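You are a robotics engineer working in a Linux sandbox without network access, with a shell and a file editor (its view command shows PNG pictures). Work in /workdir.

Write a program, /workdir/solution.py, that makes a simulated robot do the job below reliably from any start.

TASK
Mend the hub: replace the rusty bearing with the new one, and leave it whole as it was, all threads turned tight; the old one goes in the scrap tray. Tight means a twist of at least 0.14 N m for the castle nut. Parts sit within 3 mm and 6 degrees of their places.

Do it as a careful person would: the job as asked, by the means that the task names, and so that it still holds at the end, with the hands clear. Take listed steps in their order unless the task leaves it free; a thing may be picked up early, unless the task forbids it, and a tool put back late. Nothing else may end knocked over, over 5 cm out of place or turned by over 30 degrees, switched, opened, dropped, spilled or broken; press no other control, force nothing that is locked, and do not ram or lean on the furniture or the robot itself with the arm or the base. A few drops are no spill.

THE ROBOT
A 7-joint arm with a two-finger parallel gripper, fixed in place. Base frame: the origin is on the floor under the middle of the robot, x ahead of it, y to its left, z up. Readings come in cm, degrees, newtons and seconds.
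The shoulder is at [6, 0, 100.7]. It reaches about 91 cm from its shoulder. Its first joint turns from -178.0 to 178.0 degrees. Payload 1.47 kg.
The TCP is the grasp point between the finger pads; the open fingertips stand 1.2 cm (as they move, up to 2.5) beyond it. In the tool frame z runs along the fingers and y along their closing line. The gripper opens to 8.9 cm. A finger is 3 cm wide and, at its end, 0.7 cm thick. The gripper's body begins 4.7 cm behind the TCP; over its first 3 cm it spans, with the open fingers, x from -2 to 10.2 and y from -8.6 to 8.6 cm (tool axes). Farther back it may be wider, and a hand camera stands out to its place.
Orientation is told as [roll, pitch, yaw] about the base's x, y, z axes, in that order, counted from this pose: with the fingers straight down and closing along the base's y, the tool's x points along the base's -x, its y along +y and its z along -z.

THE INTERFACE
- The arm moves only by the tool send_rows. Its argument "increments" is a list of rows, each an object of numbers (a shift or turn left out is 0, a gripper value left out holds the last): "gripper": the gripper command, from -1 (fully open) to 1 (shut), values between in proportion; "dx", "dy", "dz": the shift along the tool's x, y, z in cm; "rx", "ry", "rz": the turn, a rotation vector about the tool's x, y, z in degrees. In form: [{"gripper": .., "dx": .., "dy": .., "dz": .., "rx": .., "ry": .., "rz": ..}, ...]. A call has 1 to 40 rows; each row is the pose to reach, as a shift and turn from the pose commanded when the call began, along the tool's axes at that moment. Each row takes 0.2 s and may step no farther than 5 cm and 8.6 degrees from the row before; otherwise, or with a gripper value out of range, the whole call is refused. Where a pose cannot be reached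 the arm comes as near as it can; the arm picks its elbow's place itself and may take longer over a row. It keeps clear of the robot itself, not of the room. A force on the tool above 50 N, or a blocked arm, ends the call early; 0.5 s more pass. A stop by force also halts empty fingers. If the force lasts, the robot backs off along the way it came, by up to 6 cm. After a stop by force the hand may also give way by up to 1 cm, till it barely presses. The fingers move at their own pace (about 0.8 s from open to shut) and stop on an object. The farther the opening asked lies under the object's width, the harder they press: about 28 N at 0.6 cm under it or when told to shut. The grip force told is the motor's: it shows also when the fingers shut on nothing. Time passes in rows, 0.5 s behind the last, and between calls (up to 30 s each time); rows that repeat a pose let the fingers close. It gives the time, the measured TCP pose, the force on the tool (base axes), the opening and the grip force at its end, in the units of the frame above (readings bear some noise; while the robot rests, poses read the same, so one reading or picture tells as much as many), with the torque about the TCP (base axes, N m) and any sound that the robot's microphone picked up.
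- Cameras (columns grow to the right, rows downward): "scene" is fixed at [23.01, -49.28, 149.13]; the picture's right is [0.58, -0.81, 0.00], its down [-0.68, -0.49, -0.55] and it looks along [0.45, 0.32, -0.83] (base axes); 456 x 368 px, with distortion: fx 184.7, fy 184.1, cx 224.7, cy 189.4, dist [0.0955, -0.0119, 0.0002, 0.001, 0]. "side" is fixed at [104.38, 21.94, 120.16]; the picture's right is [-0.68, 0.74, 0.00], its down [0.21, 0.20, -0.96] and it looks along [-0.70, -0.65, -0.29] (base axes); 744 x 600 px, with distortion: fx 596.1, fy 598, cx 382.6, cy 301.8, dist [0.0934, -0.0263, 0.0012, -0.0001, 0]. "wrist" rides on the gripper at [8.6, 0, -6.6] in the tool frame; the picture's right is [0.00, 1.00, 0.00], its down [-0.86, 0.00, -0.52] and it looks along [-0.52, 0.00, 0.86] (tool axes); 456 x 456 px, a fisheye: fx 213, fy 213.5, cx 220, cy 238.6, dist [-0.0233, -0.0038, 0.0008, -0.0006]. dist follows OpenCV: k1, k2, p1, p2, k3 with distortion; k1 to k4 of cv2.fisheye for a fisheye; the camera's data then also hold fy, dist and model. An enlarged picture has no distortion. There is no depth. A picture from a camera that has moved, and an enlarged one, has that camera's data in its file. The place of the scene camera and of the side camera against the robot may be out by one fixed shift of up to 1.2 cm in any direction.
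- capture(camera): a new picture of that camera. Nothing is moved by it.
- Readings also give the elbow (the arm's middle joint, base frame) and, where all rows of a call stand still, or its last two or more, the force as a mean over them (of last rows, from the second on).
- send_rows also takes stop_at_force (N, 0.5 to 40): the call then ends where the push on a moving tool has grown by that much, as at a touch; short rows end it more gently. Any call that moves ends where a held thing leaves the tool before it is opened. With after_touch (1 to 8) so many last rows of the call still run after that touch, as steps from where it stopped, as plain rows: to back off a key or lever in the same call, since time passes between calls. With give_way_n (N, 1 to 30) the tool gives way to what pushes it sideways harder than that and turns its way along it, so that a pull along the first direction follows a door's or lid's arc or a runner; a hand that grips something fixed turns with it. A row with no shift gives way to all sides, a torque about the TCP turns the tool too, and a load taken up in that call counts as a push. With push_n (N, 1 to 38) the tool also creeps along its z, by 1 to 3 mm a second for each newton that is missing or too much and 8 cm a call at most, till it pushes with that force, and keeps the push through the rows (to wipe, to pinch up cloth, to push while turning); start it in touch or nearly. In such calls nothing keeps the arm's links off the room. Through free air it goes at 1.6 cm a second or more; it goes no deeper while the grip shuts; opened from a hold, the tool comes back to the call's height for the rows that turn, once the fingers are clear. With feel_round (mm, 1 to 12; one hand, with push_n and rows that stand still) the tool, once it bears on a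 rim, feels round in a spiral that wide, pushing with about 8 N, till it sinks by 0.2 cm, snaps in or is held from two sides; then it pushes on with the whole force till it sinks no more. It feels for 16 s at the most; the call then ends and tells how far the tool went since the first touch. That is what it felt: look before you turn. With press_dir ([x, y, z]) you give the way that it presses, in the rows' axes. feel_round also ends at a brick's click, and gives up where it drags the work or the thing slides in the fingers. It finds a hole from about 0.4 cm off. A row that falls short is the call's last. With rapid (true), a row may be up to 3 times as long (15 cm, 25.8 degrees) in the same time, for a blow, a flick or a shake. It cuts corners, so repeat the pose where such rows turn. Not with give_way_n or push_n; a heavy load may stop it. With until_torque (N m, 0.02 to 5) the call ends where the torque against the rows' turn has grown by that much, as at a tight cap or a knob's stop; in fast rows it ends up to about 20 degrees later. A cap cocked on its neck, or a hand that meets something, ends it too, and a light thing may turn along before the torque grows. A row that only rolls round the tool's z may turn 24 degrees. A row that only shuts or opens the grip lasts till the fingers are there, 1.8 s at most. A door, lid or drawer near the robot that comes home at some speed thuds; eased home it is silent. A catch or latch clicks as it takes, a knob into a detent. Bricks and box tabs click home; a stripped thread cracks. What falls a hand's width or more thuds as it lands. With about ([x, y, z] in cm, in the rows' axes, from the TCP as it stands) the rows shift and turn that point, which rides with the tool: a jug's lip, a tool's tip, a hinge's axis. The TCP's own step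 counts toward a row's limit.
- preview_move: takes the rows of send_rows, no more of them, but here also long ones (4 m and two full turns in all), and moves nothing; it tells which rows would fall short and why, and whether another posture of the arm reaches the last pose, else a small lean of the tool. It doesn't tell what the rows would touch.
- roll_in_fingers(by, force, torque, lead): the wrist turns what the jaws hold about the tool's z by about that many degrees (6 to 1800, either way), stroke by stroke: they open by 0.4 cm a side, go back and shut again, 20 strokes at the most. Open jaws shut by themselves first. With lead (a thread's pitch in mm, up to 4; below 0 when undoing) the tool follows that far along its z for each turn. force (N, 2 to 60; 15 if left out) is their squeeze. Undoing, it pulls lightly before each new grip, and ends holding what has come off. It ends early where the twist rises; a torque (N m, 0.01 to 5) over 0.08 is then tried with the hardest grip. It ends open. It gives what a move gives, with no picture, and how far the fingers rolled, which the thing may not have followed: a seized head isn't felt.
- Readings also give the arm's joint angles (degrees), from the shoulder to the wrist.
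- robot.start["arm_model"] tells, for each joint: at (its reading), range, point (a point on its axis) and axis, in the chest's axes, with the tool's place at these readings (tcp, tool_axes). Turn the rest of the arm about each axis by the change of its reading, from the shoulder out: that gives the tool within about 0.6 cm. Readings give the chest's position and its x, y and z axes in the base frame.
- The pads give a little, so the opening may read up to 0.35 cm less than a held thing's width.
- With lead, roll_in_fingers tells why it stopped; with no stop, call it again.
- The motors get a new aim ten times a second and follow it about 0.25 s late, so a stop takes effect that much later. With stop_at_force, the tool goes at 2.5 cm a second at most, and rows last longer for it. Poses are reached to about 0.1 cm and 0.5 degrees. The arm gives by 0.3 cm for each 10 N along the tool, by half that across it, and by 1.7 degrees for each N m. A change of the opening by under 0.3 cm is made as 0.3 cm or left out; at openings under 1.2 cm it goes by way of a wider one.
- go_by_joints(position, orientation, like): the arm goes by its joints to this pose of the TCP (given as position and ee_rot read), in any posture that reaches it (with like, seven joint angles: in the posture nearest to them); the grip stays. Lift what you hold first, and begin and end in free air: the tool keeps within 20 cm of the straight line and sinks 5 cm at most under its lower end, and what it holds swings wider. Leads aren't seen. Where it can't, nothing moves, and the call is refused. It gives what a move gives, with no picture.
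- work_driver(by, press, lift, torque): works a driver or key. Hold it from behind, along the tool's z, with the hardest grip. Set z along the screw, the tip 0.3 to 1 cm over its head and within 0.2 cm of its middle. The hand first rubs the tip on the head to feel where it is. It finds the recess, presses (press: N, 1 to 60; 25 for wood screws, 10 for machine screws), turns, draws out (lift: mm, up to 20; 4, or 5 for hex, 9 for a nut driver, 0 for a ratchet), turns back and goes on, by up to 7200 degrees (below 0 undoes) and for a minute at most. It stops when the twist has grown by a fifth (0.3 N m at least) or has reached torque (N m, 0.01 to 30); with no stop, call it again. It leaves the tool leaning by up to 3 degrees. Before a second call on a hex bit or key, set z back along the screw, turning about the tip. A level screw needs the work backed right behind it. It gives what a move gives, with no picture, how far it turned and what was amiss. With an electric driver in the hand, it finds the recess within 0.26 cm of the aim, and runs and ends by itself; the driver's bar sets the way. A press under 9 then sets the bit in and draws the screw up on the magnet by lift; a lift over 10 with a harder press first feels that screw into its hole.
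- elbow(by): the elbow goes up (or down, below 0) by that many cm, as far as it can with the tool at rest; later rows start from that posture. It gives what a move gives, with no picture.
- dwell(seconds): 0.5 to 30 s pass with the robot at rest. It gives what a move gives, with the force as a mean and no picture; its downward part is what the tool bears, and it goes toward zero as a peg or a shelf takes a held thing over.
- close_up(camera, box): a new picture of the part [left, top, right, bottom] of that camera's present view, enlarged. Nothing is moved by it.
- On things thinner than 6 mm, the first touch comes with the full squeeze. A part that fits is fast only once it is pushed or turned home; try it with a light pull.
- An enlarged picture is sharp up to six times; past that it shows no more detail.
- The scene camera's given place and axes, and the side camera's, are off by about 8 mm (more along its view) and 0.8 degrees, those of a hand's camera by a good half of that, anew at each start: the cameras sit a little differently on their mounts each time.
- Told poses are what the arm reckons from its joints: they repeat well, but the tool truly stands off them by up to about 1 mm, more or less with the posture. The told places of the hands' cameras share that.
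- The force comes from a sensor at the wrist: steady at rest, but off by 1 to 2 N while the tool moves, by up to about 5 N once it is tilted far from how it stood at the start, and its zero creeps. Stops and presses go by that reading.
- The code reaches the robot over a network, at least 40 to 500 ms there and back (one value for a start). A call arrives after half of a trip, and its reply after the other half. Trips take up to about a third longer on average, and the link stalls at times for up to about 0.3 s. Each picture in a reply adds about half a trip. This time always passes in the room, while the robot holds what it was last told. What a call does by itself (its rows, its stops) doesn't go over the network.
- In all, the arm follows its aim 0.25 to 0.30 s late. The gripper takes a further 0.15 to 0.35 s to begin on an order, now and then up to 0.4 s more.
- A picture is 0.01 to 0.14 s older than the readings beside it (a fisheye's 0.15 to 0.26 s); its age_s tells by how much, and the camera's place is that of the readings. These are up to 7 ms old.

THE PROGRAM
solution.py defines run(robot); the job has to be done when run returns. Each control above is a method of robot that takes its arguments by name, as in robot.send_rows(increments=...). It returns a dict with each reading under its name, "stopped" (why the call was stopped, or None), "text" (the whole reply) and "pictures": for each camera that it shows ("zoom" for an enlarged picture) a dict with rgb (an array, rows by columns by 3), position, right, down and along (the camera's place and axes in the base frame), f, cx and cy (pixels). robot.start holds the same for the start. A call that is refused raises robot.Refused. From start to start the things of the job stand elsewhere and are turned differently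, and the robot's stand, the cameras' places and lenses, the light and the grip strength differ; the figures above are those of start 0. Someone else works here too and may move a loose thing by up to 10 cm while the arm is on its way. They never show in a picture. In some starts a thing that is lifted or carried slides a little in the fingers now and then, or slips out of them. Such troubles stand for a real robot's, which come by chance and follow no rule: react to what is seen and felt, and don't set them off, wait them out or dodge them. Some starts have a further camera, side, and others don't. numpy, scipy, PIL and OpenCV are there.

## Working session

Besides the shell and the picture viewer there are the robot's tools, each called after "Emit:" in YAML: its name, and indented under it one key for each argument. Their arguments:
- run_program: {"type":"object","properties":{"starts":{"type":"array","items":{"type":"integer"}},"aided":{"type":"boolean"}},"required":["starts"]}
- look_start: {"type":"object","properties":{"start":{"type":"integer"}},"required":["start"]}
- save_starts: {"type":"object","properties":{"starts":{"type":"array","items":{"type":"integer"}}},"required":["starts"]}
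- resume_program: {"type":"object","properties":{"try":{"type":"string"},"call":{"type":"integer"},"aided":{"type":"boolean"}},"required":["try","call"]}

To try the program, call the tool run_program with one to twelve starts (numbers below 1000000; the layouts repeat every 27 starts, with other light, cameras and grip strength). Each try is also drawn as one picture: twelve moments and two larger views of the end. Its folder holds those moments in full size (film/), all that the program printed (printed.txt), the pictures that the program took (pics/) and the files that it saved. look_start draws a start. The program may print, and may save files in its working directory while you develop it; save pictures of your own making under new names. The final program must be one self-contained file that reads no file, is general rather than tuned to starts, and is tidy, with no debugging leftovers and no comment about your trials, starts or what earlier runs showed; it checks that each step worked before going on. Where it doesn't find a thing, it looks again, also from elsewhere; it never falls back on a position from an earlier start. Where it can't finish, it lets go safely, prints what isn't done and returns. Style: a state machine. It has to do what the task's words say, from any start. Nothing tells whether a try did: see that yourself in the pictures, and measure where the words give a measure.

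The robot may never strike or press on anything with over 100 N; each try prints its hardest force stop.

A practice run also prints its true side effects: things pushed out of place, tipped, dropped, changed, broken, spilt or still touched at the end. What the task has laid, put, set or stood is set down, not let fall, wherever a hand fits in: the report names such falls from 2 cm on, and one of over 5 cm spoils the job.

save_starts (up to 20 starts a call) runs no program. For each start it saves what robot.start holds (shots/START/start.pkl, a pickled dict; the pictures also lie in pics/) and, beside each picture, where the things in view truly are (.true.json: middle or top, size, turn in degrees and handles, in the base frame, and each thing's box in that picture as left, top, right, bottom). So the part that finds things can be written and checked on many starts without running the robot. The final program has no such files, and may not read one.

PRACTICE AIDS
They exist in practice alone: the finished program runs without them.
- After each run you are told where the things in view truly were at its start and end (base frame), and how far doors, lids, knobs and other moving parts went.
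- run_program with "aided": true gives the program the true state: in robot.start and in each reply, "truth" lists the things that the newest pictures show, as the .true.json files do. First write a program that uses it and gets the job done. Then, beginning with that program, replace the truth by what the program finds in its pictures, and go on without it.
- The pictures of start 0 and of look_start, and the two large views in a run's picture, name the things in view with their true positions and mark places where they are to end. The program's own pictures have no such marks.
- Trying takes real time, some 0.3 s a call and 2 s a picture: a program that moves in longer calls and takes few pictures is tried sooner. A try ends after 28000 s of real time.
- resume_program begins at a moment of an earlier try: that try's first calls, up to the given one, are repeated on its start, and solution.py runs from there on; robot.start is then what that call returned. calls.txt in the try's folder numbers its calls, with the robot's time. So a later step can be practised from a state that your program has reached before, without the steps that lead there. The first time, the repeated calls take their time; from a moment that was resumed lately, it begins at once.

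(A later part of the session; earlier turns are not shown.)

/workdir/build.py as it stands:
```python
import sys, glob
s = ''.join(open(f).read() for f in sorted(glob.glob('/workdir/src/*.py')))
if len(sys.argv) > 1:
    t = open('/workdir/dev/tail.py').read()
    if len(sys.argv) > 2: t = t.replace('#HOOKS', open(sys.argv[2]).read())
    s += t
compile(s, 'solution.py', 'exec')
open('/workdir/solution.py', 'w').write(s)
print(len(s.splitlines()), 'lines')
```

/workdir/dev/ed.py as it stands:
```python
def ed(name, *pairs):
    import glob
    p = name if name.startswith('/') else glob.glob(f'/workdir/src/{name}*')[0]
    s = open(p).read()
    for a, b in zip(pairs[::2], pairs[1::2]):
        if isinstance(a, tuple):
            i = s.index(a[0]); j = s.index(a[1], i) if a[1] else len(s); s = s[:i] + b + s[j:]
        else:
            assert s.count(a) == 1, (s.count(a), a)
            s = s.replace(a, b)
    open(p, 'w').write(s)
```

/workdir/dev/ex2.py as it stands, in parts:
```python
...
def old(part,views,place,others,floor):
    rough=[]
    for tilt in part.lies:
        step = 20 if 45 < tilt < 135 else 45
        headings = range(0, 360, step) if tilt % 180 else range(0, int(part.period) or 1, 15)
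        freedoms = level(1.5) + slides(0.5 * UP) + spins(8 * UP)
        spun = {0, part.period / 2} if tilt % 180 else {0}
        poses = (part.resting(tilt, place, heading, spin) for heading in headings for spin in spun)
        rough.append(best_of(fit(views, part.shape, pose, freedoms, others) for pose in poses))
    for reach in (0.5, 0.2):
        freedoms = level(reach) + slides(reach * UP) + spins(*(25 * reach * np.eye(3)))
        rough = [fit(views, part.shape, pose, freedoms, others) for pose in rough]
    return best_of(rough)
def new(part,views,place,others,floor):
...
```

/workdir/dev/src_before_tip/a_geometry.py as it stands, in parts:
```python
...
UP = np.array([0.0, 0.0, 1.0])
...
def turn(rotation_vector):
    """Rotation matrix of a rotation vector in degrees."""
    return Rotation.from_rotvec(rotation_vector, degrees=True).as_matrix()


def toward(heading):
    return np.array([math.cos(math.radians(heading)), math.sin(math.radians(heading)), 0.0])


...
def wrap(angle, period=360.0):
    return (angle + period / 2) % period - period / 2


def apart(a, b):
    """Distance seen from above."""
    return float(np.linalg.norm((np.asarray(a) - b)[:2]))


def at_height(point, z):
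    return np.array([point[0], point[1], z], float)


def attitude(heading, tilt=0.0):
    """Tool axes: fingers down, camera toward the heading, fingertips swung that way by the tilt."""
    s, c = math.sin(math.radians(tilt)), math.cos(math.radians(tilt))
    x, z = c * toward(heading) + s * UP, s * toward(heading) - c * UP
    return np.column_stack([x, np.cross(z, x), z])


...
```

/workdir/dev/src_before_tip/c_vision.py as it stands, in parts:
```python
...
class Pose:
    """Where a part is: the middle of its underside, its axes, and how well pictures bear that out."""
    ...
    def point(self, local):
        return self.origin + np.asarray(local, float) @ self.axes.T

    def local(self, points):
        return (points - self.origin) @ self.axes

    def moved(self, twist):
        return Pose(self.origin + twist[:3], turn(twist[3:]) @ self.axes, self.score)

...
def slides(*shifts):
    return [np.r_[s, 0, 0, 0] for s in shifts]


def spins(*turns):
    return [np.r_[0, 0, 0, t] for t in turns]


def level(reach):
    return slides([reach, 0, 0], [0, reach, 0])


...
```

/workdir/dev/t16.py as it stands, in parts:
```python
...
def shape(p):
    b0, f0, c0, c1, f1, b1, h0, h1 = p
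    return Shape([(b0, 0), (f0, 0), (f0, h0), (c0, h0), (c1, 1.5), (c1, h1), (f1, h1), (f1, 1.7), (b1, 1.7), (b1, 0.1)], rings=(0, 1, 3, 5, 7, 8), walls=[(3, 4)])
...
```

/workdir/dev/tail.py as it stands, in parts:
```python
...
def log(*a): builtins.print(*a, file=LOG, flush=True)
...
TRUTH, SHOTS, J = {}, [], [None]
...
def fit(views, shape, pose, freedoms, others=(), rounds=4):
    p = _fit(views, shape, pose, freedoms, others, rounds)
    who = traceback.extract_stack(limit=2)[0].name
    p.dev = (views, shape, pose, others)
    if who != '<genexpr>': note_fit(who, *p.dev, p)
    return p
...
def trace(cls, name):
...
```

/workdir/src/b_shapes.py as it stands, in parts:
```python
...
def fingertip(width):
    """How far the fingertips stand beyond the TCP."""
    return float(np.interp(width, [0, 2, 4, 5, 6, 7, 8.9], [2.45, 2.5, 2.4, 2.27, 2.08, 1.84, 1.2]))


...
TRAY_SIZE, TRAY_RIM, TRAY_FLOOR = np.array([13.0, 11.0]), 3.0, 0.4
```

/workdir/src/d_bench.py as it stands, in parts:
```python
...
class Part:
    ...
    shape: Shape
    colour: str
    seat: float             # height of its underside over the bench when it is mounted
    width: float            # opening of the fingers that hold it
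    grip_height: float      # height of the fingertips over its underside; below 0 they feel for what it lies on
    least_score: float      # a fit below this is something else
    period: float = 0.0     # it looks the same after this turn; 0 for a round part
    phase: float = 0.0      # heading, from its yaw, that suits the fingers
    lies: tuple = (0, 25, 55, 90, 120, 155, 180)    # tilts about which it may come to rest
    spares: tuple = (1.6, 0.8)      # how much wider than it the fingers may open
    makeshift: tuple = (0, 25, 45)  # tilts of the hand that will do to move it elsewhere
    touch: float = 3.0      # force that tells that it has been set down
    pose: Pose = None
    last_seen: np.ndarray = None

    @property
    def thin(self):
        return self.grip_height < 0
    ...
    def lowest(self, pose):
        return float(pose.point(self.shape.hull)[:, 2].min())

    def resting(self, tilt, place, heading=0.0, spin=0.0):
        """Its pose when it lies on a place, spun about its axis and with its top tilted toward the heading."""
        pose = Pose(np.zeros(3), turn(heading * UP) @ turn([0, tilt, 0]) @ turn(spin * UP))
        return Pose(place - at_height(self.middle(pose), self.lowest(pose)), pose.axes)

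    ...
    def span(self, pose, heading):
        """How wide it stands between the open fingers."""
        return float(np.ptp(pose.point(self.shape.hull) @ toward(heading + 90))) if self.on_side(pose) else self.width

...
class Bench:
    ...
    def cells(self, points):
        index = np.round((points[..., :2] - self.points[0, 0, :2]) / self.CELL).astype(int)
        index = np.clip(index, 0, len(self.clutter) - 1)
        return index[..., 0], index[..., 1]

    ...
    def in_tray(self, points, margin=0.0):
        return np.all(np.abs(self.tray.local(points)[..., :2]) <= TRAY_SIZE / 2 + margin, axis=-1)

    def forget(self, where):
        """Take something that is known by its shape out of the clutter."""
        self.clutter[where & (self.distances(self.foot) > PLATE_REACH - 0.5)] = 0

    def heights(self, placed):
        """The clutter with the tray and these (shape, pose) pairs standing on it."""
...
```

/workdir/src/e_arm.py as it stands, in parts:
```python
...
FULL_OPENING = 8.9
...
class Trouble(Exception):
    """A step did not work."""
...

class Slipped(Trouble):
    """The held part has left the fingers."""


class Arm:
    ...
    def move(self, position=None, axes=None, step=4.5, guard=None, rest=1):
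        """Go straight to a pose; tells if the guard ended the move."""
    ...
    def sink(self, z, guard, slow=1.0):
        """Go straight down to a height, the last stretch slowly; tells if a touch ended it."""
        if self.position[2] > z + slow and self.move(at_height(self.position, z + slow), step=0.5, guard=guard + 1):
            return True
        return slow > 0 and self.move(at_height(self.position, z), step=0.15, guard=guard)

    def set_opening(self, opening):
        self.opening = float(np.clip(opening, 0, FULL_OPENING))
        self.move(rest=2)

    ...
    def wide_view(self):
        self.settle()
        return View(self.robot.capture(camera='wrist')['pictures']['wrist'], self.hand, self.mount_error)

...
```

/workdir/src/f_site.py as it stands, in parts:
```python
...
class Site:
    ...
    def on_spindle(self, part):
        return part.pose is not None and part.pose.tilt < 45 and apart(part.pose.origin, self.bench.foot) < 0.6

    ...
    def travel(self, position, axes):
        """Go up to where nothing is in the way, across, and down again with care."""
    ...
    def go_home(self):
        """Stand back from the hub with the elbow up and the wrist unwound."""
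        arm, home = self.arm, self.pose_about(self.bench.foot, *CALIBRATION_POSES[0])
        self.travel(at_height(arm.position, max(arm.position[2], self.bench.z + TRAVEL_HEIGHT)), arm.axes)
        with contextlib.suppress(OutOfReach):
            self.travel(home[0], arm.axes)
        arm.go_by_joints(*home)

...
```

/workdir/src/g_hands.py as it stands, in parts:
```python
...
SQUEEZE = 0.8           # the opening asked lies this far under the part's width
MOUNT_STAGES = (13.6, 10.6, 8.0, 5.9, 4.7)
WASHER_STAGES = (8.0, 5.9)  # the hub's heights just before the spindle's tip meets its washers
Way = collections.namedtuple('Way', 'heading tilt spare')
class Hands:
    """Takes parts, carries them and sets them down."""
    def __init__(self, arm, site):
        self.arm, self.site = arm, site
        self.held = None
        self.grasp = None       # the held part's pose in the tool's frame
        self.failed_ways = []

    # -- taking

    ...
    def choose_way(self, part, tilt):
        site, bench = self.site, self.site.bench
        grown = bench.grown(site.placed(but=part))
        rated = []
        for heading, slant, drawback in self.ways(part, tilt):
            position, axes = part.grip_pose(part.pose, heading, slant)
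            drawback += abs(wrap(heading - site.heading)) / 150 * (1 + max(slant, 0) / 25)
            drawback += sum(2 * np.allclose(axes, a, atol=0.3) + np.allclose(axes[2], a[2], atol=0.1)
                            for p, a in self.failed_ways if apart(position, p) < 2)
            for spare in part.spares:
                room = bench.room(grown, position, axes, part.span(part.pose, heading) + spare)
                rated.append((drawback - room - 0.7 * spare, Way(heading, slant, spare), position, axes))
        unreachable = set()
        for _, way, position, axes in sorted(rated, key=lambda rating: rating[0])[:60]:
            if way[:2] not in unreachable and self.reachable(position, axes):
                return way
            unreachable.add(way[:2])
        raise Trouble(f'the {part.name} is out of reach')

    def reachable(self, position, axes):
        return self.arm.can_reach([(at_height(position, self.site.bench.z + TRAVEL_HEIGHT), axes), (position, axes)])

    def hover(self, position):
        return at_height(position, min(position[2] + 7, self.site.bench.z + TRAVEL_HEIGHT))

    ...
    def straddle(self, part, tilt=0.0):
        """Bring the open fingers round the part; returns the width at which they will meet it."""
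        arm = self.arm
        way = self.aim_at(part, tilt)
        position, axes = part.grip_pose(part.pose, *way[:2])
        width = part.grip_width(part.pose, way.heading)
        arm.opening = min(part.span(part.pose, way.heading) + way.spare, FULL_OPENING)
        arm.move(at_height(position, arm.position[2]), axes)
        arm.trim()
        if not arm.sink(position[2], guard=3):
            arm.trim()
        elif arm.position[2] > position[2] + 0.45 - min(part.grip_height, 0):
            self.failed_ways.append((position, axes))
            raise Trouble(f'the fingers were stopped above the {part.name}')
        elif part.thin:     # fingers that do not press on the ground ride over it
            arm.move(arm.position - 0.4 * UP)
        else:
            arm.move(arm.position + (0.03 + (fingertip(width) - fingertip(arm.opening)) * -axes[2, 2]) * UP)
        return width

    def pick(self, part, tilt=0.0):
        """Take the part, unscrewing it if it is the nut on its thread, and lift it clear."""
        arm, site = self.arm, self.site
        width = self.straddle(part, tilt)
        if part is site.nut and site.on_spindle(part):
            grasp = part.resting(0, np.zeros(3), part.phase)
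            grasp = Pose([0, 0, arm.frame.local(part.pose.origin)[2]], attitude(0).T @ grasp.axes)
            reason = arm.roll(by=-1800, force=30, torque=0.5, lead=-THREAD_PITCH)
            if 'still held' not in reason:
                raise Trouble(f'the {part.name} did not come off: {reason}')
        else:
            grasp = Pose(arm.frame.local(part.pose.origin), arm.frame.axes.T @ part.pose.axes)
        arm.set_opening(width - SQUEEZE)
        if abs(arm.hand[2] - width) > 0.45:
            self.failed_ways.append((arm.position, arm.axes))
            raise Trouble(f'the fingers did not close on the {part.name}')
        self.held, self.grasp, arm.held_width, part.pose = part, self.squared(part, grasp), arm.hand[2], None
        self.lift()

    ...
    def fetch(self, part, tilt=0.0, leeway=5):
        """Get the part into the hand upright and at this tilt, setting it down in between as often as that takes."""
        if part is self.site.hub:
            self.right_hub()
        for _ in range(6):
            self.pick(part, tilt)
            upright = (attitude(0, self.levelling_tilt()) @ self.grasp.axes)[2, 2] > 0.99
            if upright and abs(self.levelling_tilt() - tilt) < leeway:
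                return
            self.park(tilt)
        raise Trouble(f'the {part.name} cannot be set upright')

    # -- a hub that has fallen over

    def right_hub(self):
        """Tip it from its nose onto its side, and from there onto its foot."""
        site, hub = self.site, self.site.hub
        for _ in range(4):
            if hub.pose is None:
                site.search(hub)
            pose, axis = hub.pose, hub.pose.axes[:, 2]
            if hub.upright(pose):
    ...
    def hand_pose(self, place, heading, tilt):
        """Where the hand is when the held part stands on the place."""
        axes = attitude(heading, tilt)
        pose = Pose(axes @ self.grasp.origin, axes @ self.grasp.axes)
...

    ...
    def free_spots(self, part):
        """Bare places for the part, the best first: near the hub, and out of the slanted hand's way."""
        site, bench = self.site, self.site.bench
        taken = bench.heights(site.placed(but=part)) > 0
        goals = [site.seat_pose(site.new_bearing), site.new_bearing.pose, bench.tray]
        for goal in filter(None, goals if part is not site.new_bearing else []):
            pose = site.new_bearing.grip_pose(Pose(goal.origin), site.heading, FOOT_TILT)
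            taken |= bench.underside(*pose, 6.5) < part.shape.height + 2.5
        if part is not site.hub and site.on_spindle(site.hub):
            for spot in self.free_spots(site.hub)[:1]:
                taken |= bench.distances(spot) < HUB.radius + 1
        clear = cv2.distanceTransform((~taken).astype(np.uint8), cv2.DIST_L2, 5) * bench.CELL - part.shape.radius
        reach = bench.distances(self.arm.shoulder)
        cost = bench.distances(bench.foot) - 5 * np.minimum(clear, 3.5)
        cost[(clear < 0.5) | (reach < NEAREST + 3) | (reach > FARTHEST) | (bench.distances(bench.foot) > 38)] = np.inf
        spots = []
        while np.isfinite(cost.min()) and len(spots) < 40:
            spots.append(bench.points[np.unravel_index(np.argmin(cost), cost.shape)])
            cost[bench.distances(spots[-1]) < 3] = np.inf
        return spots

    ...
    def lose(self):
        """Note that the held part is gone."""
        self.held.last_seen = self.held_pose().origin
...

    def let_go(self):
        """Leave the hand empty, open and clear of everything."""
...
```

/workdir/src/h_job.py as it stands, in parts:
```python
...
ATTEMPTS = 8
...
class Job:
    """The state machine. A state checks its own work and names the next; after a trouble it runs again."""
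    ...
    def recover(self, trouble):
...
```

View /workdir/pics/s.png

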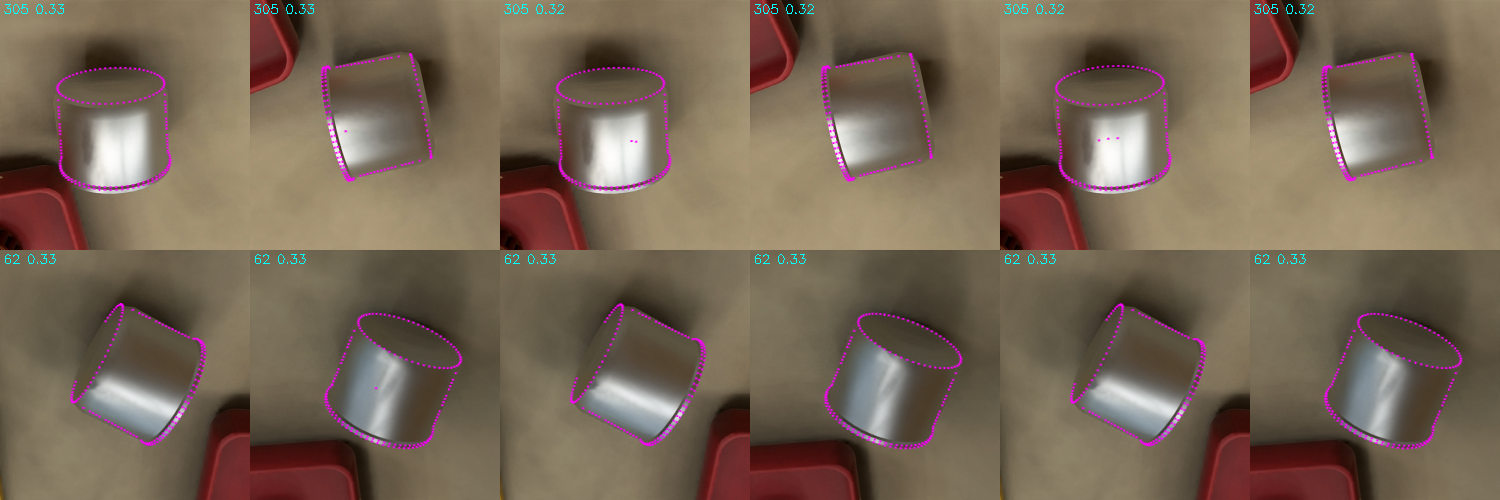

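```bash
cd /workdir; cp -r src dev/src_v1; cat > /tmp/e.py <<'E'
from ed import ed
ed('d_',
"    lies: tuple = (0, 25, 55, 90, 120, 155, 180)    # tilts about which it may come to rest\n",
"    lies: tuple = (0, 25, 50, 68, 83, 90, 97, 114, 135, 158, 180)   # tilts about which it may come to rest\n",
'''    def resting(self, tilt''',
'''    def highest(self, pose):
        return float(pose.point(self.shape.hull)[:, 2].max())

    def not_below(self, pose, z):
        return pose.moved(np.r_[max(z - self.lowest(pose), 0) * UP, 0, 0, 0])

    def resting(self, tilt''',
'''    def forget(self, where):''',
'''    def pinches_tray(self, position, axes, opening):
        """Whether fingers that close here would take the tray's wall between them."""
        sweep = itertools.product((-1.4, 0, 1.4), np.linspace(-0.5, 0.5, 9) * opening, fingertip(opening) - np.arange(3))
        points = position + np.array(list(sweep)) @ axes.T
        inside = self.in_tray(points[points[:, 2] < self.z + TRAY_RIM], -0.15)
        return inside.any() and not inside.all()

    def clearance(self, taken):
        """How far each place lies from those that are taken."""
        return cv2.distanceTransform((~taken).astype(np.uint8), cv2.DIST_L2, 5) * self.CELL

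    def forget(self, where):''')
ed('f_',
'''        for reach in (0.5, 0.2):
            freedoms = level(reach) + slides(reach * UP) + spins(*(25 * reach * np.eye(3)))
            rough = [fit(views, part.shape, pose, freedoms, others) for pose in rough]
''','''        for reach, rise in ((0.5, 0.5), (0.2, 0.2), (0.15, 0.02)):
            freedoms = level(reach) + slides(rise * UP) + spins(*(25 * reach * np.eye(3)))
            rough = [fit(views, part.shape, part.not_below(pose, self.bench.z), freedoms, others) for pose in rough]
''')
ed('g_',
'''                room = bench.room(grown, position, axes, part.span(part.pose, heading) + spare)
                rated.append((drawback - room - 0.7 * spare, Way(heading, slant, spare), position, axes))
''','''                opening = part.span(part.pose, heading) + spare
                if not bench.pinches_tray(position, axes, opening):
                    room = bench.room(grown, position, axes, opening)
                    rated.append((drawback - room - 0.7 * spare, Way(heading, slant, spare), position, axes))
''',
'''        raise Trouble(f'the {part.name} is out of reach')
''','''        raise Missed(f'the fingers cannot get at the {part.name}')
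''',
'''            raise Trouble(f'the fingers were stopped above the {part.name}')
        elif''','''            raise Missed(f'the fingers were stopped above the {part.name}')
        elif''',
'''            raise Trouble(f'the fingers did not close on the {part.name}')
''','''            raise Missed(f'the fingers did not close on the {part.name}')
''',
'''        if part is self.site.hub:
            self.right_hub()
        for _ in range(6):
            self.pick(part, tilt)
''','''        if part is self.site.hub:
            self.right_hub()
        elif self.misses[part] >= 2 and part.pose and not self.site.on_spindle(part):
            self.drag_clear(part)
        for _ in range(6):
            try:
                self.pick(part, tilt)
            except Missed:
                self.misses[part] += 1
                raise
''',
'''    # -- a hub that has fallen over
''','''    def drag_clear(self, part):
        """Press the shut fingers on a part that is hemmed in, and draw it to where there is more room."""
        arm, site, bench = self.arm, self.site, self.site.bench
        middle, placed = part.middle(part.pose), site.placed(but=part)
        clear = bench.clearance(bench.heights(placed) > part.lowest(part.pose) - bench.z + 0.3)
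        if clear[bench.cells(middle)] > part.shape.radius + 2.5:
            return
        paths = [middle + np.outer((0.3, 1, 2, DRAG), toward(heading)) for heading in range(0, 360, 15)]
        start, *_, end = max(paths, key=lambda path: clear[bench.cells(path)].sum())
        position, grown = at_height(start, part.highest(part.pose) + fingertip(0)), bench.grown(placed)
        attitudes = [attitude(site.heading + turned) for turned in (0, 45, -45, 90, -90)]
        axes = max(attitudes, key=lambda axes: (self.reachable(position, axes), bench.room(grown, position, axes, 0)))
        self.misses[part], arm.opening = 0, 0
        site.travel(self.hover(position), axes)
        arm.sink(position[2] - 1.2, guard=5, slow=2.0)
        if arm.position[2] < position[2] + 0.3:
            part.pose, part.last_seen = None, end
            arm.move(arm.position + end - start, step=0.4)
        arm.move(self.hover(arm.position), step=1.0)
        arm.set_opening(FULL_OPENING)

    # -- a hub that has fallen over
''',
'''        clear = cv2.distanceTransform((~taken).astype(np.uint8), cv2.DIST_L2, 5) * bench.CELL - part.shape.radius
''','''        clear = bench.clearance(taken) - part.shape.radius
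''',
'''        self.failed_ways = []
''','''        self.failed_ways = []
        self.misses = collections.Counter()     # of each part, since it was last dragged clear
''',
'''MOUNT_STAGES =''','''DRAG = 4.5              # how far a part that is hemmed in is drawn
MOUNT_STAGES =''')
ed('e_',
'''class Slipped(Trouble):''','''class Missed(Trouble):
    """The fingers did not get hold of a part."""


class Slipped(Trouble):''')
E
cd dev; PYTHONPATH=. python /tmp/e.py; cd ..; sed 's/XXX/135/' dev/h_resume.py > /tmp/h.py; python build.py dev /tmp/h.py; awk 'length>120' src/*.py; sed -n '216,226p' runs/060_start135/calls.txt
```

```text
2016 lines
        sweep = itertools.product((-1.4, 0, 1.4), np.linspace(-0.5, 0.5, 9) * opening, fingertip(opening) - np.arange(3))
216 484.7 s preview_move
217 484.9 s preview_move
218 487.6 s send_rows
219 489.3 s send_rows
220 491.0 s send_rows
221 492.1 s send_rows
222 495.2 s send_rows
223 500.1 s go_by_joints
224 500.2 s preview_move
225 500.4 s preview_move
226 504.7 s send_rows
```

Emit:
resume_program:
  try: "060_start135"
  call: 223
  aided: true

```text
start 135: the program ran to its end; ended at 628 s after 77 calls; force stops 0; side effects: none; picture: runs/064_start135/film.png
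truly, at the start (base frame, cm): new bearing middle [46.5, -39.4, 74.8], turned -29.0 degrees; flanged hub body middle [62.2, -41.0, 80.6], turned -135.0 degrees; dust cap middle [62.2, -41.0, 85.5], turned -135.0 degrees; scrap top [49.9, -55.8, 74.4], turned -151.0 degrees
truly, at the end (base frame, cm): new bearing middle [46.5, -39.4, 74.8], turned -29.0 degrees; flanged hub body middle [52.9, -20.5, 77.2], turned -135.0 degrees; outer bearing middle [53.0, -20.6, 80.6], turned -135.0 degrees; spindle washer middle [53.1, -20.6, 81.6], turned -135.0 degrees; toothed lock washer middle [53.1, -20.6, 81.9], turned -135.0 degrees; castle nut middle [36.8, -53.1, 74.8], turned -135.0 degrees; dust cap middle [32.3, -46.1, 76.2], turned -134.0 degrees; rusty bearing middle [49.7, -55.7, 75.2], turned 150.0 degrees; scrap top [49.8, -55.9, 74.4], turned -150.0 degrees; scrap tray middle [49.8, -55.9, 75.5], turned -150.0 degrees; finned cylinder middle [36.8, -29.7, 77.3], turned -45.0 degrees; leaflet middle [72.9, -68.5, 87.3], turned -141.0 degrees
The hub is mended.
```

```bash
cd /workdir; cat > /tmp/e.py <<'E'
from ed import ed
ed('d_',
'''        sweep = itertools.product((-1.4, 0, 1.4), np.linspace(-0.5, 0.5, 9) * opening, fingertip(opening) - np.arange(3))
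        points = position + np.array(list(sweep)) @ axes.T
''','''        sweep = (-1.4, 0, 1.4), np.linspace(-0.5, 0.5, 9) * opening, fingertip(opening) - np.arange(3)
        points = position + np.array(list(itertools.product(*sweep))) @ axes.T
''')
E
cd dev; PYTHONPATH=. python /tmp/e.py; cd ..
cat > dev/h_tray.py <<'E'
TRIALS = 6
trace(Hands, 'drag_clear')
ST = dict(n=0, rng=None, troubles=[], t0=0, before=None, tray=None)
_print = print
def print(*a):
    s = str(a[0]); log('PRINT', s)
    if s.startswith('Trouble'): ST['troubles'].append(s.split(':', 1)[1].strip().replace('the ', '').replace('rusty bearing', '').replace('fingers ', '')[:22])
    elif s.startswith('Not done'): report('FAILED')
def look_truth(job):
    job.arm.robot.capture(camera='scene'); job.arm.wide_view()
    return dict(TRUTH['rusty bearing']), dict(TRUTH['scrap'])
def report(word):
    job = J[0]; b, t = look_truth(job)
    if ST['before']:
        b0, t0 = ST['before']; loc = Pose([*t0['top'][:2], 74], turn(t0['yaw'] * UP)).local(np.array(b0['centre']))
        gap = np.linalg.norm(np.maximum(np.abs(loc[:2]) - TRAY_SIZE / 2, 0))
        builtins.print('%d gap %.1f tilt %d: %s %ds tray %.1f/%d %s' % (ST['n'], gap, b0['tilt'], word, job.arm.reply['t'] - ST['t0'], apart(t['top'], np.array(t0['top'])), wrap(t['yaw'] - t0['yaw']), ','.join(ST['troubles'])))
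    ST['troubles'] = []
_drag = Hands.drag_clear
def drag(self, part): ST['troubles'].append('DRAG'); return _drag(self, part)
Hands.drag_clear = drag
def stage(self):
    site, arm, hands, old, bench = self.site, self.arm, self.hands, self.site.old_bearing, self.site.bench
    rng = ST['rng'] = ST['rng'] or np.random.default_rng(int(arm.first_view.rgb.sum()))
    report('ok')
    ST['before'] = None
    if ST['n'] == TRIALS: return 'done'
    ST['n'] += 1
    hands.failed_ways, hands.misses = [], collections.Counter()
    try: hands.pick(old)
    except Trouble:
        builtins.print('stage pick failed'); return 'done'
    grown = bench.grown(site.placed())
    for _ in range(200):
        side = rng.integers(4); n = bench.tray.axes @ toward(90 * side); along = np.cross(UP, n)
        place = bench.tray.origin + n * (TRAY_SIZE[side % 2] / 2 + rng.uniform(1.6, 3.0)) + along * rng.uniform(-6, 6)
        if apart(place, bench.foot) > apart(bench.tray.origin, bench.foot) + 3 or apart(place, bench.foot) < 5: continue
        pose = hands.hand_pose(place + rng.uniform(3.2, 5) * UP, site.heading + rng.uniform(-100, 100), rng.uniform(55, 85))
        if bench.room(grown, *pose, 6.5) >= 0.5 and hands.reachable(*pose): break
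    arm.move(at_height(arm.position, bench.z + 22)); arm.move(at_height(pose[0], bench.z + 22), pose[1]); arm.sink(pose[0][2], 5, slow=0)
    hands.lose(); arm.set_opening(6.5); arm.robot.dwell(seconds=3)
    hands.let_go(); site.go_home()
    ST['before'], ST['t0'] = look_truth(self), arm.reply['t']
    log('STAGED', ST['n'], ST['before'])
    FAILS.clear()
    return 'scrap_old_bearing'
Job.seat_new_bearing = stage
FAILS = collections.Counter()
_C = collections.Counter
def jrun(self):
    state = 'find_hub'
    while state != 'done':
        try: state = getattr(self, state)()
        except (Trouble, self.robot.Refused) as trouble:
            print(f'Trouble with {self.STEPS[state]}: {trouble}')
            FAILS[state] += 1; self.recover(trouble)
            if FAILS[state] == ATTEMPTS: return print('Not done')
Job.run = jrun
E
python build.py dev dev/h_tray.py
```

```text
2044 lines
```

Emit:
run_program:
  starts: [0,1,2,3,5,7,24,20]
  aided: true

```text
start 0: the program ran to its end; ended at 538 s after 244 calls; force stops 0; side effects: none; picture: runs/065_start0/film.png
truly, at the start (base frame, cm): new bearing middle [46.5, -39.4, 74.8], turned -29.0 degrees; flanged hub body middle [62.2, -41.0, 80.6], turned -135.0 degrees; dust cap middle [62.2, -41.0, 85.5], turned -135.0 degrees; scrap top [49.9, -55.8, 74.4], turned -151.0 degrees; copper head gasket middle [63.7, -8.4, 74.1], turned -125.0 degrees
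truly, at the end (base frame, cm): new bearing middle [46.5, -39.4, 74.8], turned -29.0 degrees; flanged hub body middle [52.8, -20.0, 77.2], turned -135.0 degrees; outer bearing middle [52.9, -20.1, 80.6], turned -135.0 degrees; spindle washer middle [52.9, -20.2, 81.6], turned -135.0 degrees; toothed lock washer middle [52.9, -20.2, 81.9], turned -135.0 degrees; castle nut middle [36.8, -53.1, 74.8], turned -135.0 degrees; dust cap middle [32.3, -46.1, 76.2], turned -135.0 degrees; rusty bearing middle [48.7, -56.5, 75.2], turned -74.0 degrees; scrap top [49.9, -55.8, 74.4], turned -151.0 degrees; scrap tray middle [49.9, -55.8, 75.5], turned -151.0 degrees; leaflet middle [72.9, -68.5, 87.3], turned -141.0 degrees; finned cylinder middle [36.8, -29.7, 77.3], turned -45.0 degrees
stage pick failed

start 1: the program ran to its end; ended at 1432 s after 710 calls; force stops 0; side effects: none; picture: runs/065_start1/film.png
truly, at the start (base frame, cm): new bearing middle [47.9, 24.8, 74.8], turned -8.0 degrees; flanged hub body middle [63.0, 25.0, 80.6], turned -90.0 degrees; dust cap middle [63.0, 25.0, 85.5], turned -90.0 degrees; scrap top [59.1, 4.2, 74.4], turned -163.0 degrees; copper head gasket middle [41.0, 49.0, 74.1], turned -80.0 degrees
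truly, at the end (base frame, cm): new bearing middle [47.9, 24.8, 74.8], turned -8.0 degrees; flanged hub body middle [72.0, -7.0, 77.2], turned -90.0 degrees; outer bearing middle [72.2, -7.0, 80.6], turned -90.0 degrees; spindle washer middle [72.2, -7.0, 81.6], turned -91.0 degrees; toothed lock washer middle [72.2, -7.0, 81.9], turned -91.0 degrees; dust cap middle [52.2, 17.8, 76.2], turned -88.0 degrees; rusty bearing middle [56.2, 5.0, 75.2], turned 90.0 degrees; scrap top [59.1, 4.1, 74.4], turned -163.0 degrees; scrap tray middle [59.1, 4.1, 75.5], turned -163.0 degrees; finned cylinder middle [37.0, 15.0, 77.3], turned 0.0 degrees; leaflet middle [90.1, 27.8, 87.3], turned -83.0 degrees
1 gap 5.4 tilt 0: ok 84s tray 0.0/0 
2 gap 2.6 tilt 180: ok 311s tray 0.0/0 
3 gap 5.2 tilt 180: ok 309s tray 0.0/0 
stage pick failed

start 2: the program ran to its end; ended at 1749 s after 906 calls; force stops 0; side effects: th worn is still touched; picture: runs/065_start2/film.png
truly, at the start (base frame, cm): new bearing middle [56.4, -12.6, 74.8], turned 94.0 degrees; flanged hub body middle [63.0, 5.0, 80.6], turned -90.0 degrees; dust cap middle [63.0, 5.0, 85.5], turned -90.0 degrees; scrap top [68.1, -23.1, 74.4], turned -99.0 degrees; finned cylinder middle [37.0, -5.0, 77.3], turned 0.0 degrees; copper head gasket middle [41.0, 29.0, 74.1], turned -80.0 degrees
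truly, at the end (base frame, cm): new bearing middle [56.4, -12.6, 74.8], turned 94.0 degrees; flanged hub body middle [65.6, 20.5, 77.2], turned -91.0 degrees; outer bearing middle [65.7, 20.6, 80.6], turned -90.0 degrees; spindle washer middle [65.8, 20.6, 81.6], turned -91.0 degrees; toothed lock washer middle [65.8, 20.6, 81.9], turned -91.0 degrees; castle nut middle [63.3, -9.0, 74.8], turned -90.0 degrees; dust cap middle [47.2, 11.6, 76.2], turned -90.0 degrees; rusty bearing middle [66.1, -25.1, 75.2], turned -17.0 degrees; scrap top [68.1, -23.2, 74.4], turned -98.0 degrees; scrap tray middle [68.1, -23.2, 75.5], turned -98.0 degrees; finned cylinder middle [37.0, -5.0, 77.3], turned 0.0 degrees; leaflet middle [91.7, 9.3, 87.3], turned -91.0 degrees
1 gap 6.7 tilt 180: ok 551s tray 0.0/0 part slipped out of fi,part slipped out of fi
2 gap 5.0 tilt 0: ok 93s tray 0.0/0 
3 gap 2.2 tilt 97: ok 381s tray 0.0/0 
stage pick failed

start 3: the program ran to its end; ended at 1065 s after 545 calls; force stops 0; side effects: th worn is still touched; picture: runs/065_start3/film.png
truly, at the start (base frame, cm): new bearing middle [45.3, -53.9, 74.8], turned 53.0 degrees; flanged hub body middle [58.7, -44.5, 80.6], turned -135.0 degrees; dust cap middle [58.7, -44.5, 85.5], turned -135.0 degrees; scrap top [33.1, -60.2, 74.4], turned -139.0 degrees; finned cylinder middle [33.2, -33.3, 77.3], turned -45.0 degrees
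truly, at the end (base frame, cm): new bearing middle [45.7, -53.6, 74.8], turned 54.0 degrees; flanged hub body middle [49.2, -23.8, 77.2], turned -135.0 degrees; castle nut middle [42.9, -43.9, 74.8], turned -135.0 degrees; dust cap middle [37.2, -18.2, 76.2], turned -135.0 degrees; rusty bearing middle [30.3, -61.4, 75.2], turned 132.0 degrees; scrap top [33.1, -60.2, 74.4], turned -139.0 degrees; scrap tray middle [33.1, -60.2, 75.5], turned -139.0 degrees; finned cylinder middle [33.2, -33.3, 77.3], turned -45.0 degrees; leaflet middle [75.9, -56.0, 87.3], turned -135.0 degrees
1 gap 5.2 tilt 146: ok 468s tray 0.0/0 did not close on 
stage pick failed

start 5: the program ran to its end; ended at 2475 s after 1277 calls; force stops 0; side effects: none; picture: runs/065_start5/film.png
truly, at the start (base frame, cm): new bearing middle [55.9, -35.7, 74.8], turned -148.0 degrees; flanged hub body middle [65.8, -30.4, 80.6], turned -135.0 degrees; dust cap middle [65.8, -30.4, 85.5], turned -135.0 degrees; scrap top [44.4, -42.9, 74.4], turned -145.0 degrees; scrap tray middle [44.4, -42.9, 75.5], turned -145.0 degrees; finned cylinder middle [40.3, -19.1, 77.3], turned -45.0 degrees
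truly, at the end (base frame, cm): new bearing middle [55.9, -35.7, 74.8], turned -148.0 degrees; flanged hub body middle [56.2, -8.5, 77.2], turned -135.0 degrees; outer bearing middle [56.4, -8.6, 80.6], turned -135.0 degrees; spindle washer middle [56.4, -8.6, 81.6], turned -135.0 degrees; toothed lock washer middle [56.4, -8.6, 81.9], turned -135.0 degrees; castle nut middle [55.4, -19.7, 74.8], turned 45.0 degrees; dust cap middle [43.3, -4.6, 76.2], turned -135.0 degrees; rusty bearing middle [44.2, -43.1, 75.2], turned 106.0 degrees; scrap top [43.9, -42.9, 74.4], turned -145.0 degrees; scrap tray middle [43.9, -42.9, 75.5], turned -145.0 degrees; finned cylinder middle [40.3, -19.1, 77.3], turned -45.0 degrees; leaflet middle [77.8, -48.8, 87.3], turned -137.0 degrees
1 gap 2.3 tilt 97: ok 170s tray 0.0/0 
2 gap 3.7 tilt 180: ok 502s tray 0.0/0 did not close on 
3 gap 8.2 tilt 180: ok 297s tray 0.0/0 
4 gap 4.6 tilt 97: ok 215s tray 0.0/0 
5 gap 12.3 tilt 97: ok 216s tray 0.0/0 
6 gap 1.9 tilt 97: ok 168s tray 0.0/0

start 7: the program ran to its end; ended at 1726 s after 961 calls; force stops 0; side effects: none; picture: runs/065_start7/film.png
truly, at the start (base frame, cm): new bearing middle [37.9, -49.6, 74.8], turned 101.0 degrees; flanged hub body middle [65.8, -30.4, 80.6], turned -135.0 degrees; dust cap middle [65.8, -30.4, 85.5], turned -135.0 degrees; scrap top [55.1, -49.4, 74.4], turned -135.0 degrees; finned cylinder middle [40.3, -19.1, 77.3], turned -45.0 degrees
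truly, at the end (base frame, cm): new bearing middle [37.9, -49.6, 74.8], turned 101.0 degrees; flanged hub body middle [55.9, -9.8, 77.2], turned -134.0 degrees; outer bearing middle [56.0, -9.8, 80.6], turned -134.0 degrees; spindle washer middle [56.1, -9.8, 81.6], turned -134.0 degrees; toothed lock washer middle [56.0, -9.8, 81.9], turned -134.0 degrees; castle nut middle [53.3, -35.3, 74.8], turned 100.0 degrees; dust cap middle [51.8, -28.8, 76.2], turned -140.0 degrees; rusty bearing middle [55.1, -49.2, 75.2], turned -75.0 degrees; scrap top [55.1, -49.4, 74.4], turned -135.0 degrees; scrap tray middle [55.1, -49.4, 75.5], turned -135.0 degrees; leaflet middle [79.8, -54.5, 87.3], turned -138.0 degrees; finned cylinder middle [40.2, -18.9, 77.3], turned -46.0 degrees
2 gap 6.5 tilt 180: ok 281s tray 0.0/0 
4 gap 6.9 tilt 180: ok 336s tray 0.0/0 part slipped out of fi
6 gap 3.4 tilt 0: ok 110s tray 0.0/0

start 24: the program ran to its end; ended at 2523 s after 1310 calls; force stops 0; side effects: none; picture: runs/065_start24/film.png
truly, at the start (base frame, cm): new bearing middle [51.1, -48.3, 74.8], turned -43.0 degrees; flanged hub body middle [58.7, -37.5, 80.6], turned -135.0 degrees; dust cap middle [58.7, -37.5, 85.5], turned -135.0 degrees; scrap top [35.2, -53.3, 74.4], turned -156.0 degrees; finned cylinder middle [33.2, -26.2, 77.3], turned -45.0 degrees
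truly, at the end (base frame, cm): new bearing middle [51.1, -48.3, 74.8], turned -43.0 degrees; flanged hub body middle [49.3, -16.6, 77.2], turned -134.0 degrees; outer bearing middle [49.4, -16.7, 80.6], turned -135.0 degrees; spindle washer middle [49.4, -16.7, 81.6], turned -135.0 degrees; toothed lock washer middle [49.4, -16.7, 81.9], turned -135.0 degrees; castle nut middle [37.3, -41.2, 74.8], turned 45.0 degrees; dust cap middle [68.2, -25.1, 76.2], turned -135.0 degrees; rusty bearing middle [47.8, -29.2, 74.8], turned -94.0 degrees; scrap top [35.2, -53.2, 74.4], turned -155.0 degrees; finned cylinder middle [33.4, -26.4, 77.3], turned -44.0 degrees; copper head gasket middle [60.1, -4.9, 74.1], turned -125.0 degrees
1 gap 1.8 tilt 133: ok 385s tray 0.0/0 
2 gap 7.8 tilt 180: ok 323s tray 0.0/0 
3 gap 2.3 tilt 97: ok 565s tray 0.0/0  cannot be set upright
4 gap 6.5 tilt 180: ok 325s tray 0.0/0

start 20: the program ran to its end; ended at 1883 s after 879 calls; force stops 0; side effects: none; picture: runs/065_start20/film.png
truly, at the start (base frame, cm): new bearing middle [47.6, -2.3, 74.8], turned 4.0 degrees; flanged hub body middle [63.0, 20.0, 80.6], turned -90.0 degrees; dust cap middle [63.0, 20.0, 85.5], turned -90.0 degrees; scrap top [60.9, 2.3, 74.4], turned 101.0 degrees; finned cylinder middle [37.0, 10.0, 77.3], turned 0.0 degrees; scrap tray middle [60.9, 2.3, 75.5], turned 101.0 degrees
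truly, at the end (base frame, cm): new bearing middle [47.5, -2.6, 74.8], turned 2.0 degrees; flanged hub body middle [41.5, 28.2, 77.2], turned -90.0 degrees; outer bearing middle [41.7, 28.2, 80.6], turned -89.0 degrees; spindle washer middle [41.7, 28.3, 81.6], turned -88.0 degrees; toothed lock washer middle [41.7, 28.3, 81.9], turned -89.0 degrees; castle nut middle [63.0, 34.1, 74.8], turned 90.0 degrees; dust cap middle [72.0, 8.9, 76.2], turned -91.0 degrees; rusty bearing middle [61.1, 2.0, 75.2], turned 165.0 degrees; scrap top [61.0, 2.0, 74.4], turned 101.0 degrees; scrap tray middle [61.0, 2.0, 75.5], turned 101.0 degrees; finned cylinder middle [37.0, 10.0, 77.3], turned 0.0 degrees; leaflet middle [98.3, 20.8, 87.3], turned -92.0 degrees
1 gap 5.9 tilt 180: ok 316s tray 0.0/0 
2 gap 3.2 tilt 97: ok 346s tray 0.0/0 
3 gap 1.9 tilt 97: ok 423s tray 0.0/0 
stage pick failed
```

```bash
cd /workdir; for r in 0 1 2 3 20; do echo "== $r"; tail -14 runs/065_start$r/log.txt | grep -E "choose_way Way|TOUCH|fit_turned|send" | sed -E 's/ mF \[[^]]*\]//; s/ T \[[^]]*\]//; s/ j \[[^]]*\]//; s/ miss.*//; s/ +/ /g' | cut -c1-170 | tail -4; done; grep -nE "PRINT|STAGED" runs/065_start24/log.txt | cut -c1-150
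```

```text
== 0
 send 14 t: 525.0 p [44.51,-23.26,108.02] r [-0.3,51.9,-165.0] F [0.2,0.1,0.5] w 5.97 ff 0.0 
 send 14 t: 533.0 p [48.64,-54.48,92.3] r [0.1,0.4,135.3] F [0.6,0.0,0.2] w 5.97 ff 0.1 
 < choose_way Way(heading=np.float64(-14.883178875688593), tilt=0.0, spare=1.6)
 send 7 t: 537.6 p [48.66,-56.17,92.26] r [0.4,0.0,160.5] F [0.6,0.0,0.6] w 5.97 ff 0.0 out of reach,approached as far as the arm can: row 5 (row 5: the arm is stretched;
== 1
 send 2 t: 1424.4 p [60.56,4.62,83.91] r [-0.3,-0.1,179.7] F [-0.8,0.3,0.6] w 5.92 ff 0.1 
 send 13 4 t: 1427.7 p [60.51,4.63,77.88] r [-0.3,-0.1,179.7] F [-0.2,0.7,0.8] w 5.92 ff 0.1 
 send 8 3 t: 1430.1 p [60.53,4.64,76.88] r [-0.3,-0.1,179.7] F [-0.4,0.6,0.6] w 5.92 ff 0.0 
 send 3 t: 1432.0 p [60.53,4.64,76.89] r [-0.3,-0.1,179.7] F [-0.8,0.8,0.7] w 3.64 ff 0.1 
== 2
 send 2 t: 1742.6 p [68.51,-23.0,84.26] r [0.0,0.2,-180.0] F [0.3,0.5,-0.1] w 6.08 ff 0.0 
 send 4 t: 1744.0 p [68.42,-23.03,84.12] r [0.1,0.2,-180.0] F [0.3,0.4,0.1] w 6.08 ff 0.0 
 send 13 4 t: 1747.3 p [68.4,-23.03,78.09] r [0.0,0.2,-180.0] F [-0.1,0.6,-0.1] w 6.08 ff 0.0 
 send 8 3 t: 1748.6 p [68.44,-23.03,78.05] r [0.1,0.2,-180.0] F [0.0,0.4,0.5] w 6.08 ff 0.1 stopped in row 3: TOUCH 
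== 3
 send 18 7 t: 1058.5 p [33.74,-60.17,83.95] r [0.2,0.1,134.9] F [-0.1,-0.4,0.8] w 5.92 ff 0.1 
 fit fit_turned brg s 0.414 [ 33.74 -60.22 74.48] moved [-0.02 0.04 0. ] tilt 0 yaw 6 err [-0.06 -0.12 0.08] true tilt 0 yaw 133.0 #101
 send 2 t: 1061.0 p [33.74,-60.18,83.97] r [0.2,0.1,134.9] F [0.0,-0.5,0.8] w 5.92 ff 0.1 
 send 14 4 t: 1064.5 p [33.69,-60.16,78.06] r [0.3,0.1,135.0] F [0.6,-0.7,1.8] w 5.92 ff 0.5 stopped in row 14: TOUCH 
== 20
 send 4 t: 1877.8 p [61.09,1.94,76.74] r [-0.2,0.1,179.9] F [-0.3,0.4,0.8] w 6.03 ff 0.0 
 send 4 t: 1879.5 p [61.06,2.0,76.6] r [0.4,-0.3,179.9] F [-0.3,0.0,1.0] w 6.03 ff 0.1 
 send 3 t: 1881.6 p [61.11,2.02,76.7] r [0.4,-0.2,179.9] F [0.4,0.9,3.2] w 4.35 ff 19.8 
 send 5 t: 1883.3 p [61.04,1.97,81.19] r [0.4,-0.3,179.9] F [-0.5,0.0,1.0] w 3.63 ff 0.1 stopped in row 5: the held thing left the tool; the commanded pose is now the mea
333:STAGED 1 ({'name': 'rusty bearing', 'centre': [40.0, -59.2, 76.1], 'size': [4.6, 4.6, 1.6], 'yaw': -56.0, 'tilt': 133, 'foot_top_z': [73.6, 78.5]}
827:STAGED 2 ({'name': 'rusty bearing', 'centre': [35.8, -67.6, 74.8], 'size': [4.6, 4.6, 1.6], 'yaw': 100.0, 'tilt': 180, 'foot_top_z': [74.0, 75.6]}
1242:STAGED 3 ({'name': 'rusty bearing', 'centre': [41.2, -59.0, 76.2], 'size': [4.6, 4.6, 1.6], 'yaw': 0.0, 'tilt': 97, 'foot_top_z': [73.0, 79.3]}, 
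1838:PRINT Trouble with laying the rusty bearing in the scrap tray: the rusty bearing cannot be set upright
1982:STAGED 4 ({'name': 'rusty bearing', 'centre': [44.3, -42.0, 74.8], 'size': [4.6, 4.6, 1.6], 'yaw': -156.0, 'tilt': 180, 'foot_top_z': [74.0, 75.6
2369:PRINT Trouble with seating the new bearing: the arm was stopped: stopped in row 26: the arm was blocked (hand on something outside); the commande
2432:PRINT Trouble with seating the new bearing: the arm was stopped: stopped in row 31: the arm was blocked (forearm on something outside); the comma
```

```bash
cd /workdir; awk '/STAGED 3/{p=1} /STAGED 4/{p=0} p' runs/065_start24/log.txt | grep -E "STAGED|choose_way Way|choose_place \(|< descend|fit best.*|PRINT|< examine|release" | grep -vE "fit best.* s 0\.[012]" | sed -E 's/np.float64//g; s/ +/ /g; s/true tilt/tt/' | cut -c1-150 | uniq | awk '/fit best/{last=$0; next} /< examine/{print last; next} {print}' | head -60
```

```text
STAGED 3 ({'name': 'rusty bearing', 'centre': [41.2, -59.0, 76.2], 'size': [4.6, 4.6, 1.6], 'yaw': 0.0, 'tilt': 97, 'foot_top_z': [73.0, 79.3]}, {'nam
 fit best brg s 0.429 [ 41.32 -59.71 76.25] moved [-0.01 0. -0. ] tilt 98 yaw -88 err [-0.08 0.06 -0.06] tt 97 yaw 0.0 #119
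 < choose_way Way(heading=284.0963336359549, tilt=0, spare=1.6)
 < choose_place (array([ 47.58, -35.02, 73.98]), -45.26109662620204)
 < descend -0.011649435753724902
 > release t 1476.9
 fit best brg s 0.486 [ 48.56 -35.49 76.24] moved [ 0. -0. -0.01] tilt 96 yaw -76 err [-0.14 0.03 -0.05] tt 97 yaw 22.0 #126
 < choose_way Way(heading=319.25323261205324, tilt=0, spare=1.6)
 < choose_place (array([ 47.58, -35.02, 73.98]), -45.26109662620204)
 < descend -0.01880593316859347
 > release t 1555.2
 fit best brg s 0.485 [ 48.28 -35.79 76.25] moved [ 0. -0. -0.] tilt 97 yaw -45 err [-0.07 0.09 -0.05] tt 97 yaw 18.0 #133
 < choose_way Way(heading=313.08101880806123, tilt=0, spare=1.6)
 < choose_place (array([ 47.58, -35.02, 73.98]), -45.26109662620204)
 < descend -0.0614442649485909
 > release t 1632.1
 fit best brg s 0.499 [ 48.27 -35.68 76.28] moved [-0. -0. 0.] tilt 97 yaw -87 err [-0.08 0.09 -0.01] tt 97 yaw 20.0 #140
 < choose_way Way(heading=313.995414830974, tilt=0, spare=1.6)
 < choose_place (array([ 47.58, -35.02, 73.98]), -45.26109662620204)
 < descend -0.15748178574976635
 > release t 1703.4
 fit best brg s 0.539 [ 45.9 -33.26 75.55] moved [ 0.04 -0.01 -0.03] tilt 180 yaw 169 err [ 0. 0.04 -0.05] tt 180 yaw -31.0 #147
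 < choose_way Way(heading=(-45.26109662620204), tilt=-12.0, spare=1.6)
 < choose_place (array([ 24.58, -37.52, 73.98]), -15.26109662620204)
 < descend -0.35886447906364083
 > release t 1779.3
 fit best brg s 0.463 [ 23.26 -37.06 76.26] moved [0. 0. 0.] tilt 98 yaw 145 err [-0.07 0.02 -0.04] tt 97 yaw 50.0 #153
 < choose_way Way(heading=-15.508080535609654, tilt=-12.0, spare=1.6)
 < choose_place (array([ 24.58, -37.52, 73.98]), -15.26109662620204)
 < descend -0.1995948455919887
 > release t 1861.0
PRINT Trouble with laying the rusty bearing in the scrap tray: the rusty bearing cannot be set upright
 fit best brg s 0.496 [ 24.21 -37.37 74.04] moved [-0. -0. 0.] tilt 1 yaw 6 err [-0.09 0.03 0.04] tt 0 yaw 150.0 #159
 < choose_way Way(heading=(-45.26109662620204), tilt=0.0, spare=1.6)
 < choose_place (array([ 35.07, -53.05, 74.38]), -45.26109662620204)
 < descend -0.13733716794889972
 > release t 1958.3
 < choose_way Way(heading=(-45.26109662620204), tilt=0.0, spare=1.6)
```

```bash
cd /workdir; grep -c blocked runs/065_*/log.txt; awk '/STAGED 3/{p=1} /STAGED 4/{p=0} p' runs/065_start24/log.txt | grep -E "choose_way|preview" | sed -E 's/np.float64//g; s/ +/ /g' | cut -c1-200 | head -24; grep -nE "PRINT|STAGED" runs/065_start7/log.txt | cut -c1-150
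```

```text
runs/065_start0/log.txt:0
runs/065_start1/log.txt:0
runs/065_start2/log.txt:0
runs/065_start20/log.txt:0
runs/065_start24/log.txt:6
runs/065_start3/log.txt:0
runs/065_start5/log.txt:0
runs/065_start7/log.txt:3
 preview: would fall short: row 1 (row 1: the arm is stretched; short by 0.6 cm and 1.0 degrees; no clear posture reaches the last pose from here; it does with the tool t
 > choose_way rusty bearing 0.0 t 1427.8
 < choose_way Way(heading=284.0963336359549, tilt=0, spare=1.6)
 > choose_way rusty bearing 0.0 t 1501.0
 < choose_way Way(heading=319.25323261205324, tilt=0, spare=1.6)
 > choose_way rusty bearing 0.0 t 1572.7
 < choose_way Way(heading=313.08101880806123, tilt=0, spare=1.6)
 > choose_way rusty bearing 0.0 t 1649.7
 < choose_way Way(heading=313.995414830974, tilt=0, spare=1.6)
 > choose_way rusty bearing 0.0 t 1720.7
 < choose_way Way(heading=(-45.26109662620204), tilt=-12.0, spare=1.6)
 > choose_way rusty bearing 0.0 t 1805.5
 < choose_way Way(heading=-15.508080535609654, tilt=-12.0, spare=1.6)
 > choose_way rusty bearing 0.0 t 1907.7
 < choose_way Way(heading=(-45.26109662620204), tilt=0.0, spare=1.6)
 > choose_way rusty bearing 0.0 t 1969.0
 < choose_way Way(heading=(-45.26109662620204), tilt=0.0, spare=1.6)
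220:PRINT Trouble with unscrewing the castle nut: the part slipped out of the fingers
306:PRINT Trouble with unscrewing the castle nut: the part slipped out of the fingers
548:PRINT Trouble with seating the new bearing: the arm was stopped: stopped in row 32: the arm was blocked; the commanded pose is now the measured on
620:STAGED 2 ({'name': 'rusty bearing', 'centre': [49.6, -38.0, 74.8], 'size': [4.6, 4.6, 1.6], 'yaw': 171.0, 'tilt': 180, 'foot_top_z': [74.0, 75.6]}
1005:PRINT Trouble with seating the new bearing: a pose is out of reach
1068:STAGED 4 ({'name': 'rusty bearing', 'centre': [48.8, -38.1, 74.8], 'size': [4.6, 4.6, 1.6], 'yaw': -112.0, 'tilt': 180, 'foot_top_z': [74.0, 75.6
1202:PRINT Trouble with laying the rusty bearing in the scrap tray: the part slipped out of the fingers
1533:PRINT Trouble with seating the new bearing: a pose is out of reach
1602:STAGED 6 ({'name': 'rusty bearing', 'centre': [53.0, -38.9, 74.8], 'size': [4.6, 4.6, 1.6], 'yaw': -106.0, 'tilt': 0, 'foot_top_z': [74.0, 75.6]}
```

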